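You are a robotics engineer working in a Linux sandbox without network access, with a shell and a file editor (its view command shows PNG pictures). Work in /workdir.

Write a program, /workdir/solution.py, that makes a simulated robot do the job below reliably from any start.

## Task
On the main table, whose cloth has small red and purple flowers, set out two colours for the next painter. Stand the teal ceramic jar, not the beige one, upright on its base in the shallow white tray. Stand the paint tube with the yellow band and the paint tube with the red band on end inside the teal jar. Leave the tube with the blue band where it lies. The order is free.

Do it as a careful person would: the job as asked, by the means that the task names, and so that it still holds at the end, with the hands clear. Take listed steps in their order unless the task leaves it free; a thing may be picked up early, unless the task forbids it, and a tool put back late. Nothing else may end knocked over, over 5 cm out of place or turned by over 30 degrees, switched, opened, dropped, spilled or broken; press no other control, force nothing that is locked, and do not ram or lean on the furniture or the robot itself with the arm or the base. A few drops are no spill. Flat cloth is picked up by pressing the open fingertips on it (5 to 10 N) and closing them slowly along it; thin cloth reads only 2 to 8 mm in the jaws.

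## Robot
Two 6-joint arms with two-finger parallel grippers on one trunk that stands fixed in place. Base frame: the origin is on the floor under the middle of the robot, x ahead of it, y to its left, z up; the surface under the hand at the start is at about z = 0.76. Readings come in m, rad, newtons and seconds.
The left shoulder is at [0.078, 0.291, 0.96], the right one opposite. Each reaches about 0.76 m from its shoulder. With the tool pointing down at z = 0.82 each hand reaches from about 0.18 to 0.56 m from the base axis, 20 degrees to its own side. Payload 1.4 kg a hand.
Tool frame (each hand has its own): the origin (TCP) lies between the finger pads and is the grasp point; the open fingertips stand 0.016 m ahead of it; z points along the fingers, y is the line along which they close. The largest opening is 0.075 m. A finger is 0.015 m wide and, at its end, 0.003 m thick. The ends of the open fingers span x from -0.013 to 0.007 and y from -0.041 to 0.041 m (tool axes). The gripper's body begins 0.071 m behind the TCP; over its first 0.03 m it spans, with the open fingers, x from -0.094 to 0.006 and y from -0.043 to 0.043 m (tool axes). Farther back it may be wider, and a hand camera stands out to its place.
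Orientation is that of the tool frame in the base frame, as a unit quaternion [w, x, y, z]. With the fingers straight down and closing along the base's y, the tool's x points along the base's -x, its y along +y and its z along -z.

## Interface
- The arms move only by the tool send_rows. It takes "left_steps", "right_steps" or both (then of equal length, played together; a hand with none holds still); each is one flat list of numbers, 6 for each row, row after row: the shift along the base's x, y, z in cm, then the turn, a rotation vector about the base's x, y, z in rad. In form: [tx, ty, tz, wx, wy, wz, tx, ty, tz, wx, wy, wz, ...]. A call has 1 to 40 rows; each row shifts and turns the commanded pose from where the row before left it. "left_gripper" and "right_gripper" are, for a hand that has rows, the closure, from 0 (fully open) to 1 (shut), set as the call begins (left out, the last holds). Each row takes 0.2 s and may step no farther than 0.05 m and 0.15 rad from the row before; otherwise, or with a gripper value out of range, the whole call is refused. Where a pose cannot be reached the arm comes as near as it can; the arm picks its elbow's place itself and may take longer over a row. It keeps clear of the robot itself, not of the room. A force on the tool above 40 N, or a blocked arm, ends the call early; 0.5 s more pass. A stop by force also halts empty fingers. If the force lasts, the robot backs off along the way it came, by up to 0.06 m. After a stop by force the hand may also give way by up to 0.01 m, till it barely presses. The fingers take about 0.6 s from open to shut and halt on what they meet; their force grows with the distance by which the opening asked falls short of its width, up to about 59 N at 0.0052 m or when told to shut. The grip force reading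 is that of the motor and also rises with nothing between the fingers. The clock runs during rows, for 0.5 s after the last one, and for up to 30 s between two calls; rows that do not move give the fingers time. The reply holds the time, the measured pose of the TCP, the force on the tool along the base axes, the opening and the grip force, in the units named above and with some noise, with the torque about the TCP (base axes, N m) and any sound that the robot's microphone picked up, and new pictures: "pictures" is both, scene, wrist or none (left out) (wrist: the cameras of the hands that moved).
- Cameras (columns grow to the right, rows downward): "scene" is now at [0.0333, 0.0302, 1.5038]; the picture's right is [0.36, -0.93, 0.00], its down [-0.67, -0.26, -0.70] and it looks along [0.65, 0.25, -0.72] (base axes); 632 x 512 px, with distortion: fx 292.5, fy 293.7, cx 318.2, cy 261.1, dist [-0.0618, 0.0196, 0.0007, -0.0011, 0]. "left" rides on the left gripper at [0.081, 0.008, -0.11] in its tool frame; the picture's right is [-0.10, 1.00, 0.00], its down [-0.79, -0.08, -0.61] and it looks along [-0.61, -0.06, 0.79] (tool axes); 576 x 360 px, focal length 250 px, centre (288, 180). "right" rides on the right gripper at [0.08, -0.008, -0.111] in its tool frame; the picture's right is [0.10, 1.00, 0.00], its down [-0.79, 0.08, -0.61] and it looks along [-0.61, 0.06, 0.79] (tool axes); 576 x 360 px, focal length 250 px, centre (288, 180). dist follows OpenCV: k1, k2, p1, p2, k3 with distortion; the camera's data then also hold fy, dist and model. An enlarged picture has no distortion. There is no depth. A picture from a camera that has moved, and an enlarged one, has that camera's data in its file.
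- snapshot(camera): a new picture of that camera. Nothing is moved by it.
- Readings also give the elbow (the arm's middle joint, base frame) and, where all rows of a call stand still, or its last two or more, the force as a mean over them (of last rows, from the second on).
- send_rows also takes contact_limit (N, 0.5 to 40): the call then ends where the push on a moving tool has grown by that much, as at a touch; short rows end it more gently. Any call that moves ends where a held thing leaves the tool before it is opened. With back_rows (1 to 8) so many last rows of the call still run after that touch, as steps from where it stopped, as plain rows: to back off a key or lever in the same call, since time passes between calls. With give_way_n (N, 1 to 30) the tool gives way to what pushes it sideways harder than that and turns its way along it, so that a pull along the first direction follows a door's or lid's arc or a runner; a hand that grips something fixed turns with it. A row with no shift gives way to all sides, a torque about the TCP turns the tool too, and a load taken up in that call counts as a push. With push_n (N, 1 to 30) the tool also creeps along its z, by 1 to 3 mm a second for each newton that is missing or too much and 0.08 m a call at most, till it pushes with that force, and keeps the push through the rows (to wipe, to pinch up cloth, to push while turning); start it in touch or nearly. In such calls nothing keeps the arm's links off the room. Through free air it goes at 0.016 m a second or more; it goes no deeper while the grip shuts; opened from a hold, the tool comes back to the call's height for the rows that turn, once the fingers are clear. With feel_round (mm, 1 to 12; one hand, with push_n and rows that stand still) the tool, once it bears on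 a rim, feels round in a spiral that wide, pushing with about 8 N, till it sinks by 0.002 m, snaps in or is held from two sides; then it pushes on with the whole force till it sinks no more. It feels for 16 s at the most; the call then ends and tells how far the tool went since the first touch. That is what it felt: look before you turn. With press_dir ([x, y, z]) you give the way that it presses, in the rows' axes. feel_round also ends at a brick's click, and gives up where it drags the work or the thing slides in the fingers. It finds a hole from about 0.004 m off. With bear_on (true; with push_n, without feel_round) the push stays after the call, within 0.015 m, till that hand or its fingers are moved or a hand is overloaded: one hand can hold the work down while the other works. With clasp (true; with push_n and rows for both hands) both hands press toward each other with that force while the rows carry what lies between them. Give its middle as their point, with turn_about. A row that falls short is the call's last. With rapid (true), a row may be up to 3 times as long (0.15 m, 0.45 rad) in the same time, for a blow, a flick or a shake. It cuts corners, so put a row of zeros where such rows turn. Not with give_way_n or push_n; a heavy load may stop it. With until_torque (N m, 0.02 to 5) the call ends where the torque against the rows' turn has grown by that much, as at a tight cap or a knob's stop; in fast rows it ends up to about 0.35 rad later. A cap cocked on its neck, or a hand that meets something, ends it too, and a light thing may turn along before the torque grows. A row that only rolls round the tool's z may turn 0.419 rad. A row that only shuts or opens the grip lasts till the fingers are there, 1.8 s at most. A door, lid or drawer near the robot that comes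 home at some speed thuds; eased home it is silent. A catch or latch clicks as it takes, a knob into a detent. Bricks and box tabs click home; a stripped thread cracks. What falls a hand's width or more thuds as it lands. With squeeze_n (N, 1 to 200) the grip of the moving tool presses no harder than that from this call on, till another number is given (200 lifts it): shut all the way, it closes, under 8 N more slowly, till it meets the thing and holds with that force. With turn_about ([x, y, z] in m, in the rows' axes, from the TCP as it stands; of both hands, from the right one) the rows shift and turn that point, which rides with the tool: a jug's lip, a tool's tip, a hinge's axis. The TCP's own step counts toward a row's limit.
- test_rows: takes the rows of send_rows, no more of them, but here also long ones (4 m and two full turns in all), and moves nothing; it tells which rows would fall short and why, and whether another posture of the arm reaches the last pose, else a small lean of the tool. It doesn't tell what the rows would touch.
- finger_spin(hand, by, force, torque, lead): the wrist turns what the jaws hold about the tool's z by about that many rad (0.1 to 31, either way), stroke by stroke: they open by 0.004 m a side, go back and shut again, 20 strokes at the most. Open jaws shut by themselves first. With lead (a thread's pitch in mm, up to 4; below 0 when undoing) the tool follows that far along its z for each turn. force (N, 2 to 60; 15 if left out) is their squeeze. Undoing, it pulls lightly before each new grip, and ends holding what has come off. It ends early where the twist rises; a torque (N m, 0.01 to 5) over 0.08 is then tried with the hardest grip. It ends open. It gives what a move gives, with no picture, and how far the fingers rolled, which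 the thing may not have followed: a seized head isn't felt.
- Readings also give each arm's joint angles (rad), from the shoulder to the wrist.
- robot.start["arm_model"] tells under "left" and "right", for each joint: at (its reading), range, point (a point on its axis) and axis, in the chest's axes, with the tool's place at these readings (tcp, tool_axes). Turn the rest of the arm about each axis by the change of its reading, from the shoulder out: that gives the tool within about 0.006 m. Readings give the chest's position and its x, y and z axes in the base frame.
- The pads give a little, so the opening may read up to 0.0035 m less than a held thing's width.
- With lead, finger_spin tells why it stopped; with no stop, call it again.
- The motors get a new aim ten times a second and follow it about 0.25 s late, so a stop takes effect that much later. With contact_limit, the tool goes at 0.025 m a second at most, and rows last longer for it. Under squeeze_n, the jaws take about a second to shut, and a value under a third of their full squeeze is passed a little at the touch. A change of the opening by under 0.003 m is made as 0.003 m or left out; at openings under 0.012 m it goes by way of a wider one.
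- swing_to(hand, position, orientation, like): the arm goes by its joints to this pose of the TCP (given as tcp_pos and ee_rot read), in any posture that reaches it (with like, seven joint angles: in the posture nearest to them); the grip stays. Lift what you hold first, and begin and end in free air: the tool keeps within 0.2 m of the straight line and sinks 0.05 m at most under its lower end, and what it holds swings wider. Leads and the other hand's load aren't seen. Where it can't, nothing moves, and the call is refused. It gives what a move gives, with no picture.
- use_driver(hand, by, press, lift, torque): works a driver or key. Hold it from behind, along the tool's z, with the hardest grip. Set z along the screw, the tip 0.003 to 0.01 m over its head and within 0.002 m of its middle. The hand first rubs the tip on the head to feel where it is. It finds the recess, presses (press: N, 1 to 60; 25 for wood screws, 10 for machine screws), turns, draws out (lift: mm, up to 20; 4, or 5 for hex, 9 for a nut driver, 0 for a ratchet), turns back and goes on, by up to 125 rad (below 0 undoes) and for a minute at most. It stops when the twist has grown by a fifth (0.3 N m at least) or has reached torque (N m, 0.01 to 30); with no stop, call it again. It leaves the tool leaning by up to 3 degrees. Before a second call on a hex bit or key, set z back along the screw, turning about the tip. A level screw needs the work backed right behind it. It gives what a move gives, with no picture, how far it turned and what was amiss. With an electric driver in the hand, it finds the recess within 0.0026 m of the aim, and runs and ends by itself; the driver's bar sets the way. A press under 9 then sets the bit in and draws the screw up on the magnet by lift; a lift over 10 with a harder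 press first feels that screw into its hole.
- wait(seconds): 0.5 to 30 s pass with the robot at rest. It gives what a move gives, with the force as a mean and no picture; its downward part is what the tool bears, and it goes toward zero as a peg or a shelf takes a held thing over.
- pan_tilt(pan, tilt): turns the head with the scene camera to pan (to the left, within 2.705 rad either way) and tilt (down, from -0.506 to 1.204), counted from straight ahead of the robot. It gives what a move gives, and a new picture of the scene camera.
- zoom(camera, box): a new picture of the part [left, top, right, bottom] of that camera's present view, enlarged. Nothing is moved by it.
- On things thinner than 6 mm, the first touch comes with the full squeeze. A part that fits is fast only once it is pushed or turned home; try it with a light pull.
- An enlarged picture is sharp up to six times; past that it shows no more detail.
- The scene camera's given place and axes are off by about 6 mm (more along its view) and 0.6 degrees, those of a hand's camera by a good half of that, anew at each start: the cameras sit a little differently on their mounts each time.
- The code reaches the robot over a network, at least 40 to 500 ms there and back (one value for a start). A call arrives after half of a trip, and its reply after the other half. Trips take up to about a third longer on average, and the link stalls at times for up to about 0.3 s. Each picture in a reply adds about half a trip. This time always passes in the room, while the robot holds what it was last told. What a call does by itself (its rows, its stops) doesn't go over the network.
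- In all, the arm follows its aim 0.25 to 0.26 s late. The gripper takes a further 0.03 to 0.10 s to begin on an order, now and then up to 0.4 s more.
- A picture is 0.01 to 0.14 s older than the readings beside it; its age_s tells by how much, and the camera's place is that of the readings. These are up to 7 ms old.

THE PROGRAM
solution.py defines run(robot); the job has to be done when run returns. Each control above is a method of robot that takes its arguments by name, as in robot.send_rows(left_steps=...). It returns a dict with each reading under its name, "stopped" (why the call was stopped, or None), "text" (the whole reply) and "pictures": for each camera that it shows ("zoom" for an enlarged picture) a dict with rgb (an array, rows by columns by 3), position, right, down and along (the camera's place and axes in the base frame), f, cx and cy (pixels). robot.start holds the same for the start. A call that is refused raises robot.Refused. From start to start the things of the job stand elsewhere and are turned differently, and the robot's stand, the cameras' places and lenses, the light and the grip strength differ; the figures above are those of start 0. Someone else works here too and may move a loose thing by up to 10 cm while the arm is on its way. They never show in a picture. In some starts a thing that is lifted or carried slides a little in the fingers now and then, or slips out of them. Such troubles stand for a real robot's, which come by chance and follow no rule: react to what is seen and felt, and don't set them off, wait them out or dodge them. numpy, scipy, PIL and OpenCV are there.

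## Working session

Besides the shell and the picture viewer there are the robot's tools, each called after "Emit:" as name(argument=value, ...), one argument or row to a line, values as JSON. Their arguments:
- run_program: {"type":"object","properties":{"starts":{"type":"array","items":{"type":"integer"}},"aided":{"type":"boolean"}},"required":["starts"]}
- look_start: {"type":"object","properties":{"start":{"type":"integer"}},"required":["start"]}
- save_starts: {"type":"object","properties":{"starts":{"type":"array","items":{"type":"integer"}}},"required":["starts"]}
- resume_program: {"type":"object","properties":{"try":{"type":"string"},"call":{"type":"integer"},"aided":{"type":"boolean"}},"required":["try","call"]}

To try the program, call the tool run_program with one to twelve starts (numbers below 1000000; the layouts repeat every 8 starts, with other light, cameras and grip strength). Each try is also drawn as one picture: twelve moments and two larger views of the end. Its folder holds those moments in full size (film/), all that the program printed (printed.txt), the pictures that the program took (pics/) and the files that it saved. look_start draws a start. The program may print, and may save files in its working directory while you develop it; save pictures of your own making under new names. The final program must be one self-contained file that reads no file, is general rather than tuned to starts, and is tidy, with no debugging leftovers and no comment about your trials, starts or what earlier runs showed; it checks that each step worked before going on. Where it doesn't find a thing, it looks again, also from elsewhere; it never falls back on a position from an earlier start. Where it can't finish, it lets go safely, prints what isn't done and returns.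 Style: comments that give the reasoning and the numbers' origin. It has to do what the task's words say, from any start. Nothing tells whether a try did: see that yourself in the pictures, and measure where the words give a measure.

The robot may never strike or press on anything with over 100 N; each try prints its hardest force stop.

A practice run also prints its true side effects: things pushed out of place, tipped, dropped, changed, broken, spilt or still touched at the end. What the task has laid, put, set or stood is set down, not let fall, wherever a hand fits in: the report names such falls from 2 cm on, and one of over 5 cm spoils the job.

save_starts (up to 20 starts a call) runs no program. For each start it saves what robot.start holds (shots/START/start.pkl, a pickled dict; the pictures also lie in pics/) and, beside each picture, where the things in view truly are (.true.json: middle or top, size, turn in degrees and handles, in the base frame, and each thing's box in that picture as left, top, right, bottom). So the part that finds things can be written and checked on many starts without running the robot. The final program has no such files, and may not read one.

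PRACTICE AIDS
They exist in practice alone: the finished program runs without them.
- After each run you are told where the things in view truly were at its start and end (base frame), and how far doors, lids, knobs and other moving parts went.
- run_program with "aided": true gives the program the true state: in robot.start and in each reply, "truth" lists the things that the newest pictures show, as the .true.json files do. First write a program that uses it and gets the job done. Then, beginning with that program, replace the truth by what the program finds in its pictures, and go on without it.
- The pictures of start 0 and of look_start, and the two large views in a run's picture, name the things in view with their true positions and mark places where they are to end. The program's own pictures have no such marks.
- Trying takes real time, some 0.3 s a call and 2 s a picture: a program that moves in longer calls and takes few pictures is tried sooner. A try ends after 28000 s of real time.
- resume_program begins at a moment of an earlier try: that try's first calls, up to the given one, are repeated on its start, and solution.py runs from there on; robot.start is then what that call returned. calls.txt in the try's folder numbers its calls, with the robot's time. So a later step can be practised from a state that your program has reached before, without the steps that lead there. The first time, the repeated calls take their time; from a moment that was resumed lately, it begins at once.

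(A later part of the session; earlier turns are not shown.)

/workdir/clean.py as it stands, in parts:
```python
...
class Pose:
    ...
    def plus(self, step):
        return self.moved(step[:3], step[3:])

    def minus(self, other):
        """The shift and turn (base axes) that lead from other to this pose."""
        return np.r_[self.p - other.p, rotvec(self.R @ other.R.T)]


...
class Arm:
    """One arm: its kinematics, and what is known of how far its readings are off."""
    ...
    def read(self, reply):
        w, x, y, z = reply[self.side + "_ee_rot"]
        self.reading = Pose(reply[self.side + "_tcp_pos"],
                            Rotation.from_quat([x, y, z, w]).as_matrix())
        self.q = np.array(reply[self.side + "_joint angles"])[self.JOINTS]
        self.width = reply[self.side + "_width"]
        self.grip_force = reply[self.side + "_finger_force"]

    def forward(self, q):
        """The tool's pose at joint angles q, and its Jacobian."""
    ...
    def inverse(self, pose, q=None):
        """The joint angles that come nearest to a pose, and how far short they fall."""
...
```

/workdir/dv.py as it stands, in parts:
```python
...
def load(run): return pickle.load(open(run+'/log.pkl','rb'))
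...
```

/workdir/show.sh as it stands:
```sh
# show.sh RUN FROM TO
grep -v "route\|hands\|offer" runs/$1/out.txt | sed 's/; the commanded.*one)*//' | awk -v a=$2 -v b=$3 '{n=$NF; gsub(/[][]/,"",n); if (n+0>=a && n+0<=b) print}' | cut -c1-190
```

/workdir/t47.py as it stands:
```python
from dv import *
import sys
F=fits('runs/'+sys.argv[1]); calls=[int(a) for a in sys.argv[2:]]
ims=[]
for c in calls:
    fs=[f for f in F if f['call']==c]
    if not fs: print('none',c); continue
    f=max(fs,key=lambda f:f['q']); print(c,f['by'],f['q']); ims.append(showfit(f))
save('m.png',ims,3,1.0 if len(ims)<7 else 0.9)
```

View /workdir/m.png

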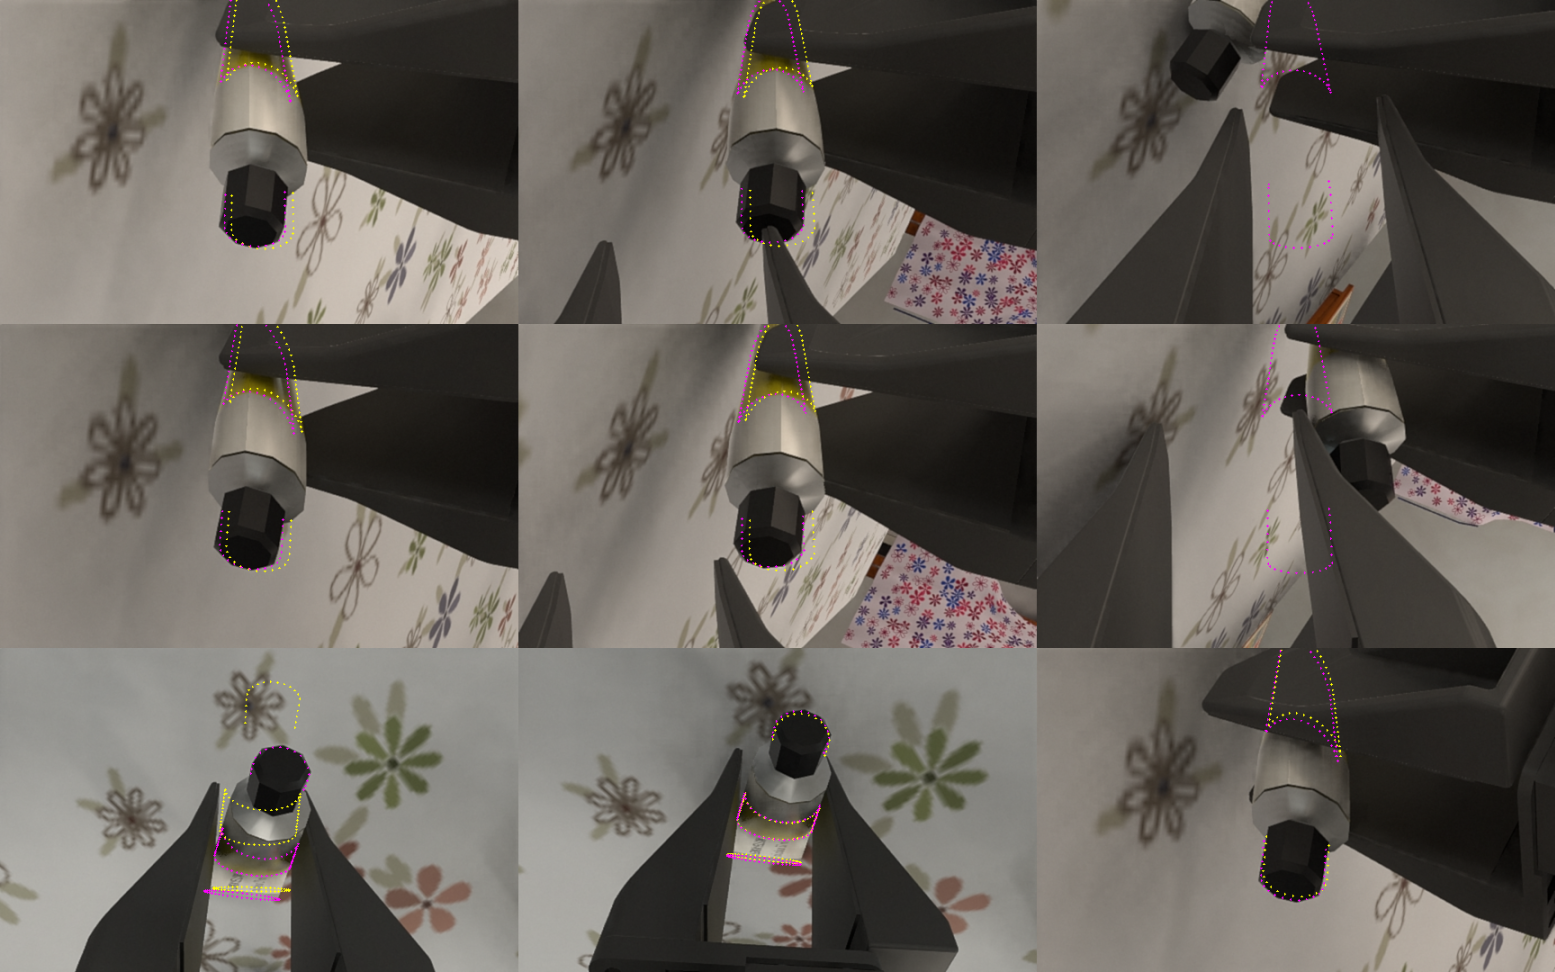

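```bash
cd /workdir && cat > t54.py <<'E'
from dv import *
import sys
L=load('runs/'+sys.argv[1]); side=sys.argv[4]; a=Arm(L[0][2],side); cmd=a.command
for i in range(1,int(sys.argv[3])+1):
    n,kw,r=L[i]
    if n=='send_rows':
        for row in np.reshape(kw.get(side+'_steps',[]),(-1,6)): cmd=cmd.plus(row/[100,100,100,1,1,1])
        a.read(r)
        if r['stopped'] or 'out of reach' in r['text']: cmd=a.reading
        if i>=int(sys.argv[2]) and side+'_steps' in kw:
            print(i,len(kw[side+'_steps'])//6,(1000*a.reading.p).round(1),'lead',(1000*cmd.minus(a.reading)).round(),a.q.round(3),(a.inverse(cmd,a.q)[0]-a.q).round(3),r[side+'_force'],r['stopped'] or '')
print(a.low,a.high)
E
python3 t54.py 088_start56 110 127 left; python3 t54.py 088_start56 165 182 left;  python3 t54.py 088_start55 100 135 left; grep offer runs/088_start5[56]/out.txt
```

```text
111 39 [318.3  51.9 880. ] lead [-14.   2. -29.  29. -48.  77.] [ 0.539  0.182  2.883 -1.005  0.827 -1.723] [ 0.1    0.25   0.089 -0.39   0.183  0.043] [1.6, -1.2, -0.8] 
114 10 [306.2  46.2 821.9] lead [-13.   3. -32.  39. -43.  77.] [ 0.702  0.438  2.896 -1.204  1.107 -1.658] [ 0.114  0.286  0.022 -0.322  0.195  0.054] [0.2, 0.3, 1.2] 
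115 7 [312.5  37.1 820. ] lead [-13.   2. -31.  33. -42.  84.] [ 0.712  0.482  2.857 -1.229  1.112 -1.653] [ 0.116  0.263  0.018 -0.297  0.202  0.058] [-0.1, 1.3, 1.7] 
116 5 [317.1  30.9 825.4] lead [-12.   2. -30.  34. -43.  82.] [ 0.723  0.489  2.84  -1.246  1.126 -1.635] [ 0.11   0.246  0.018 -0.28   0.196  0.046] [0.0, 1.9, 0.9] 
117 5 [319.2  29.6 827.3] lead [-11.   1. -27.  26. -55.  81.] [ 0.721  0.483  2.833 -1.243  1.126 -1.637] [ 0.11   0.239  0.02  -0.283  0.195  0.041] [-0.2, 0.5, -1.4] 
118 4 [320.   29.2 828.5] lead [-10.   0. -24.  21. -61.  81.] [ 0.721  0.482  2.833 -1.244  1.127 -1.639] [ 0.108  0.231  0.019 -0.282  0.194  0.037] [1.2, 0.8, -3.3] 
121 10 [343.    3.8 819.7] lead [-12.   2. -31.  32. -41.  83.] [ 0.735  0.623  2.704 -1.307  1.138 -1.632] [ 0.096  0.203  0.005 -0.219  0.185  0.032] [-0.3, 1.5, 3.4] 
122 4 [346.3   2.4 820.9] lead [-11.   1. -27.  27. -45.  84.] [ 0.731  0.621  2.691 -1.299  1.136 -1.632] [ 0.094  0.183  0.01  -0.215  0.183  0.029] [-0.5, 0.6, -2.1] 
123 2 [349.5   1.1 827.4] lead [-12.   1. -26.  21. -47.  84.] [ 0.728  0.604  2.688 -1.29   1.136 -1.634] [ 0.095  0.179  0.014 -0.221  0.182  0.029] [-0.4, -0.5, 0.0] 
124 2 [350.2   0.2 830. ] lead [-12.   2. -26.  22. -46.  82.] [ 0.73   0.599  2.688 -1.293  1.136 -1.632] [ 0.092  0.178  0.017 -0.225  0.181  0.028] [0.0, -1.4, -3.6] 
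125 2 [350.7  -0.2 832.6] lead [-13.   3. -27.  25. -46.  87.] [ 0.726  0.592  2.688 -1.293  1.127 -1.634] [ 0.094  0.18   0.021 -0.224  0.187  0.026] [-1.7, -0.6, -3.3] 
[-2.5831 -1.5359  0.4    -1.5359  0.0349 -2.0595] [3.0194 2.0595 3.0543 1.5359 3.1067 2.0595]
166 39 [320.3  45.4 893.5] lead [-14.   3. -28.  27. -49.  80.] [ 0.597  0.099  2.875 -0.955  0.93  -1.669] [ 0.107  0.219  0.094 -0.353  0.192  0.036] [3.0, 0.4, 0.9] 
169 11 [302.9  51.  820. ] lead [-13.   3. -31.  45. -48.  78.] [ 0.702  0.429  2.913 -1.204  1.119 -1.641] [ 0.127  0.287  0.022 -0.322  0.209  0.056] [-0.3, 1.5, 2.6] 
170 7 [305.1  42.1 812.1] lead [-12.   2. -30.  37. -47.  84.] [ 0.728  0.49   2.878 -1.23   1.141 -1.63 ] [ 0.118  0.269  0.011 -0.296  0.202  0.059] [0.1, 1.4, 3.1] 
171 7 [311.8  36.8 815.4] lead [-13.   2. -31.  37. -45.  75.] [ 0.731  0.501  2.855 -1.243  1.15  -1.614] [ 0.115  0.257  0.013 -0.283  0.195  0.049] [0.2, 0.7, 3.3] 
172 7 [314.2  33.9 817.8] lead [-12.   2. -29.  37. -50.  79.] [ 0.728  0.508  2.847 -1.255  1.14  -1.614] [ 0.114  0.242  0.014 -0.271  0.197  0.042] [-1.4, 0.4, -1.7] 
173 5 [314.8  33.6 819.1] lead [-12.   2. -27.  35. -55.  77.] [ 0.728  0.504  2.845 -1.257  1.143 -1.616] [ 0.113  0.236  0.016 -0.269  0.196  0.04 ] [0.1, 0.6, -3.6] 
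176 11 [330.1  16.6 808.2] lead [ -4.  -7. -32.  31. -55.  85.] [ 0.735  0.634  2.756 -1.332  1.141 -1.614] [ 0.106  0.223 -0.048 -0.194  0.198  0.035] [-9.6, 13.5, 15.1] 
177 5 [339.7   7.6 808.9] lead [ -1. -10. -21.   5. -87.  87.] [ 0.735  0.644  2.707 -1.306  1.143 -1.604] [ 0.104  0.201 -0.042 -0.22   0.2    0.022] [-6.3, 9.3, 6.4] 
178 5 [346.2   1.7 810. ] lead [  -2.   -8.  -12.  -12. -100.   82.] [ 0.744  0.656  2.677 -1.3    1.161 -1.606] [ 0.092  0.171 -0.02  -0.226  0.184  0.015] [-3.5, 5.2, 1.4] 
179 4 [347.9   2.9 810.9] lead [  -3.   -8.   -5.  -25. -116.   76.] [ 0.738  0.644  2.676 -1.281  1.159 -1.607] [ 0.09   0.157 -0.007 -0.245  0.177  0.008] [-2.5, 2.3, -4.4] 
180 4 [347.8   3.2 812.5] lead [  -4.   -7.   -2.  -32. -124.   70.] [ 0.737  0.63   2.677 -1.264  1.159 -1.613] [ 0.088  0.153  0.006 -0.262  0.17   0.007] [-0.1, 0.1, -7.1] 
[-2.5831 -1.5359  0.4    -1.5359  0.0349 -2.0595] [3.0194 2.0595 3.0543 1.5359 3.1067 2.0595]
113 39 [326.9  56.5 850.5] lead [-3. -1.  1.  1. -4. -9.] [ 0.583  0.328  2.883 -1.145  0.979 -1.613] [ 0.004 -0.004  0.007 -0.003 -0.003 -0.004] [1.0, 0.6, 2.6] 
116 8 [335.7  35.7 827.8] lead [ 1. -3.  2. -3. -4.  7.] [ 0.642  0.506  2.8   -1.246  1.037 -1.595] [ 0.009 -0.001 -0.004 -0.004  0.014  0.008] [-0.7, 2.2, 3.7] 
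117 2 [337.4  34.1 828.8] lead [ 1. -3.  2. -2. -6.  3.] [ 0.649  0.504  2.794 -1.248  1.054 -1.578] [ 0.01  -0.002 -0.005 -0.001  0.011  0.004] [-0.1, 1.3, 1.5] 
120 8 [364.6  10.6 815.7] lead [-1. -2. -0.  4. -1.  6.] [ 0.658  0.625  2.644 -1.234  1.061 -1.573] [ 0.01   0.002 -0.002  0.     0.015  0.004] [-0.8, 1.3, 3.7] 
121 2 [363.7  10.3 814.6] lead [-1. -2. -1.  7.  1.  7.] [ 0.661  0.627  2.644 -1.234  1.065 -1.571] [ 0.011 -0.001  0.001  0.003  0.017  0.005] [-0.4, 1.9, 2.3] 
122 2 [363.2   9.  814.5] lead [-2. -0. -1.  3.  9.  4.] [ 0.672  0.627  2.644 -1.234  1.08  -1.571] [ 0.003 -0.004  0.004  0.006  0.006  0.007] [1.3, 0.4, 1.3] 
123 2 [362.8  10.  813.6] lead [-2.  0. -0.  2.  8.  3.] [ 0.667  0.627  2.646 -1.232  1.075 -1.567] [ 0.004 -0.006  0.005  0.006  0.003  0.006] [0.0, -0.4, -0.5] 
126 2 [362.7  13.1 812.2] lead [-0.  1.  3. -1.  1. -1.] [ 0.658  0.623  2.649 -1.22   1.066 -1.569] [-0.004 -0.017  0.007  0.008 -0.004 -0.001] [0.1, -1.7, -3.6] 
127 2 [364.3  13.7 816.1] lead [-1.  0.  3. -5. -4. -4.] [ 0.654  0.602  2.649 -1.203  1.063 -1.569] [-0.003 -0.008  0.008 -0.001 -0.005 -0.004] [-0.2, -1.2, -4.1] 
130 2 [365.4  15.4 817.7] lead [-0.  0.  1.  1. -5. -4.] [ 0.646  0.604  2.653 -1.215  1.054 -1.578] [-0.002 -0.003  0.004 -0.002 -0.001 -0.005] [0.5, -0.6, 2.5] 
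131 2 [365.   14.9 817.8] lead [-0. -0.  1.  4. -4. -2.] [ 0.646  0.604  2.653 -1.215  1.054 -1.578] [ 0.002 -0.003  0.002  0.003  0.003 -0.004] [-0.4, 0.1, 2.3] 
135 3 [364.8  15.1 817.3] lead [-0. -1.  1.  1. -6. -0.] [ 0.648  0.604  2.653 -1.211  1.054 -1.578] [ 0.    -0.003  0.002 -0.001  0.003 -0.004] [0.5, -1.5, -0.6] 
[-2.5831 -1.5359  0.4    -1.5359  0.0349 -2.0595] [3.0194 2.0595 3.0543 1.5359 3.1067 2.0595]
runs/088_start55/out.txt:  offer [25. 28.] 1 0.0 0.42 -0.04   [102]
runs/088_start55/out.txt:  offer [25. 28.] 1 0.0 0.42 -0.04   [194]
runs/088_start56/out.txt:  offer [25. 28.] 1 0.0 0.42 -0.04   [100]
runs/088_start56/out.txt:  offer [25. 28.] 1 0.0 0.42 -0.04   [156]
runs/088_start56/out.txt:  offer [25. 28.] 1 0.0 0.42 -0.04   [187]
```

```bash
cd /workdir && python3 t54.py 088_start56 28 76 left | cut -c1-75,170-260; bash show.sh 088_start56 21 75 | grep -v "tilt\|jar seen"
```

```text
28 12 [782.9 195.4 900.5] lead [ 1.  3. -3.  2.  1.  8.] [ 0.162  1.234  0.
30 3 [784.  194.1 902.6] lead [-0.  4. -5. 13. 10. 10.] [ 0.162  1.234  0.6
31 7 [771.7 196.9 905.6] lead [-3.  4. -0. 16. 17.  6.] [ 0.161  1.131  0.8
32 2 [769.2 197.5 905.1] lead [-3.  4.  3. 16. 17.  3.] [ 0.161  1.119  0.8
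33 2 [768.2 197.6 906. ] lead [-2.  3.  6. 16. 12. -1.] [ 0.162  1.115  0.8
34 15 [725.1 206.7 907.8] lead [-2.  1.  6.  1. -1. -8.] [ 0.161  0.902  1.
35 4 [723.8 206.  907.5] lead [-2. -0.  1. -6. -2. -5.] [ 0.159  0.895  1.3
36 2 [723.7 205.6 907.1] lead [-2. -1. -1. -9. -1. -4.] [ 0.159  0.895  1.3
37 2 [723.8 205.3 906.7] lead [ -2.  -1.  -4. -13.  -1.  -3.] [ 0.161  0.89
38 3 [724.2 205.4 907. ] lead [-2. -1. -4. -1.  8. -2.] [ 0.159  0.894  1.3
39 8 [720.9 205.8 943.2] lead [  1.  -2.  16.  -7. -22.  -1.] [ 0.157  0.83
40 4 [723.1 205.1 963.4] lead [  1.  -2.  16.  -7. -26.  -1.] [ 0.159  0.81
41 29 [ 241.2  473.  1006.7] lead [-2. -1. -1. -5.  3.  6.] [-0.73  -0.209 
46 26 [645.1 220.7 940. ] lead [ 2. -3. -3. -2. -4. -3.] [ 0.155  0.592  1.
48 7 [688.3 212.4 942.3] lead [ 1. -2. -6. -1. 12. -0.] [ 0.155  0.745  1.3
50 12 [744.9 205.3 934.6] lead [ 1. -1. -7.  2. 13.  3.] [ 0.154  1.068  0.
52 11 [748.7 204.9 898.3] lead [ -1.  -0. -12.   3.  15.  -0.] [ 0.152  1.1
53 2 [748.  205.2 894.6] lead [ -1.  -0. -11.   4.  13.   1.] [ 0.152  1.10
55 3 [747.2 203.4 892.7] lead [ -0.   2. -10.  15.   9.   1.] [ 0.154  1.10
56 5 [749.6 204.6 896.8] lead [  14.   -2.   34.  -11. -105.    5.] [ 0.152-3.7] 
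57 8 [749.3 206.  915.8] lead [  13.   -3.   64.  -31. -150.    3.] [ 0.1544.9] 
58 5 [737.3 208.6 913.2] lead [0. 0. 0. 0. 0. 0.] [ 0.154  1.044  0.843  0.w 5 (left hand): the arm was blocked; the commanded pose is now the measured one
62 4 [735.4 209.2 913.5] lead [  3.  -1.  23.  -7. -40.   1.] [ 0.154  1.04
63 4 [739.7 208.7 925.4] lead [  1.  -1.  34. -12. -50.   0.] [ 0.154  1.03
64 16 [593.5 193.8 948.8] lead [  0.  -4.  15. -18. -39. -14.] [ 0.206  0.4
65 2 [593.2 190.6 947.2] lead [  1.  -4.   9. -14. -23. -13.] [ 0.209  0.40
66 2 [593.1 190.7 946.6] lead [  1.  -5.   2. -14. -11. -13.] [ 0.209  0.40
69 8 [591.3 190.5 911.2] lead [  2.  -4.  -1.  -6.  -7. -14.] [ 0.211  0.46
70 7 [593.4 190.3 902.1] lead [  1.  -3.  -7.   4.   5. -11.] [ 0.209  0.48
71 5 [592.5 190.1 900.2] lead [-19.   2. -40.  30. 120. -12.] [ 0.209  0.48
72 3 [591.9 190.  899.8] lead [-19.   2. -40.  30. 120. -12.] [ 0.209  0.48
73 10 [588.7 190.4 944.5] lead [-12.   0. -18.  18.  77. -11.] [ 0.209  0.4
74 4 [591.3 188.8 965.3] lead [-11.   1. -18.  22.  71.  -7.] [ 0.209  0.37
75 24 [ 256.6  474.1 1036. ] lead [-15.   3. -30. -57.  81.  -3.] [-0.696 -] 
[-2.5831 -1.5359  0.4    -1.5359  0.0349 -2.0595] [3.0194 2.0595 3.0543 1.5
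  survey tea [787. 161. 826.] -18 0.78; whi [589. 160. 772.] 90 0.89; yel [524. -50. 769.] -174 0.99; red [525. -99. 769.] 178 0.99; blu [ 525. -147.  769.] 171 0.96;   [21]
  miss [-2.5  0.5  1.7]   [29]
  width 0.0094 58.8   [30]
  survey tea [746. 173. 826.] 5 0.70; whi [589. 160. 772.] 90 0.93; yel [524. -50. 769.] -174 0.96; red [525. -99. 769.] 178 0.99; blu [ 525. -147.  769.] 171 0.96;   [45]
  miss [-2.1  0.5 -1.9]   [54]
  width 0.0091 59.4   [55]
  stopped stopped in row 5 (left hand): the arm was blocked   [58]
Setback: a move ended early (stopped in row 5 (left hand): the arm was blocked   [58]
  recover left teal jar 0.0091 58.6 [0.7497 0.2141 0.8985]   [59]
  recover right None 0.0749 0.0 [ 0.2505 -0.4719  0.9993]   [59]
  held 0.92 [-0.  2. -2. 28. -2.  0.] 0.0091   [60]
  head 0.73 [ -8.  -3.   7.  -2. -50.   0.] [0.7258 0.1818 0.7854] [-0.0353 -0.062   0.9975]   [61]
  held 0.94 [  2.  -0.   0.   1. -12.  -0.] 0.0089   [67]
  head 0.71 [-0. -2.  2. -9. 17.  0.] [0.5916 0.1585 0.8135] [-0.0134  0.0092  0.9999]   [68]
  tray 0.81 [0.5887 0.1602 0.76  ]   [68]
  down [  0.  -1.   4. -12.  -7.  -2.]   [71]
```

```bash
cd /workdir && python3 - <<'E'
from dv import *
for run in ('088_start50','085_start47','088_start56'):
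    L=load('runs/'+run); s=L[0][2]; a=Arm(s,'left'); print(run,s['chest position'],a.points[0],a.forward(np.array([0.1,1.4,0.5,-0.1,1.57,0]))[0].p, a.forward(a.q)[0].minus(a.reading))
E
python3 t54.py 088_start50 34 39 left;  python3 t54.py 087_start47 34 40 left; python3 t47.py 088_start50 35 37 39 49 51 57
```

```text
088_start50 [-0.0002, -0.0001, 0.96] [0.0598 0.2999 0.9191] [0.8115 0.2244 0.8849] [ 0.     -0.      0.0001  0.0007 -0.001  -0.    ]
085_start47 [0.0001, -0.0, 0.9599] [0.0601 0.3    0.919 ] [0.8116 0.2244 0.8847] [-0.0004 -0.0003 -0.     -0.0003  0.0006 -0.0001]
088_start56 [0.0, 0.0, 0.96] [0.06   0.3    0.9191] [0.8116 0.2245 0.8851] [ 0.0004 -0.0001  0.0004 -0.0009 -0.0037 -0.002 ]
34 29 [694.3 171.3 928.2] lead [  2.  -2.  -4.  -2. -10.   1.] [0.248 0.965 0.84  0.445 1.772 0.052] [ 0.002  0.005  0.013 -0.028  0.001  0.002] [-8.4, 2.7, -0.4] 
36 16 [736.4 159.3 914. ] lead [ -1.  -0. -11.   7.   2.   2.] [ 0.251  0.967  1.262 -0.442  1.777  0.044] [ 0.003  0.017  0.008 -0.021  0.007 -0.006] [0.4, 0.3, 2.7] 
38 14 [795.1 144.8 898.1] lead [-1.  0. -8.  7.  4.  6.] [ 0.251  1.36   0.534 -0.096  1.778  0.037] [ 0.002  0.01   0.007 -0.012  0.008 -0.005] [5.4, -1.6, 0.5] 
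[-2.5831 -1.5359  0.4    -1.5359  0.0349 -2.0595] [3.0194 2.0595 3.0543 1.5359 3.1067 2.0595]
34 27 [707.5 234.2 954. ] lead [ 3. -2. -2. -3. -4.  1.] [0.157 0.894 0.93  0.337 1.813 0.096] [ 0.002  0.014 -0.016 -0.002  0.002  0.003] [-7.6, 1.5, -0.8] 
36 15 [755.6 225.5 931.9] lead [-0. -1. -7.  4.  4.  1.] [ 0.162  0.977  1.208 -0.44   1.827  0.087] [ 0.002  0.012 -0.001 -0.008  0.004 -0.003] [-3.1, 0.5, 2.0] 
38 12 [812.9 216.4 924. ] lead [-0.  0. -8. 15. 15.  1.] [ 0.162  1.349  0.538 -0.18   1.827  0.082] [ 0.002  0.019 -0.022  0.017  0.007 -0.012] [-10.4, 1.5, 2.1] 
40 9 [812.9 217.5 907.5] lead [-1. -1. -9.  7. 18. -3.] [ 0.162  1.386  0.508 -0.164  1.836  0.07 ] [ 0.003  0.012 -0.005  0.008  0.002 -0.006] [-7.8, 1.8, 1.3] 
[-2.5831 -1.5359  0.4    -1.5359  0.0349 -2.0595] [3.0194 2.0595 3.0543 1.5359 3.1067 2.0595]
35 steer_by_jar 0.8673469387755102
37 steer_by_jar 1.0
39 steer_by_jar 0.9841269841269841
49 steer_by_jar 0.8543689320388349
51 steer_by_jar 0.6964285714285714
57 steer_by_jar 1.0
```

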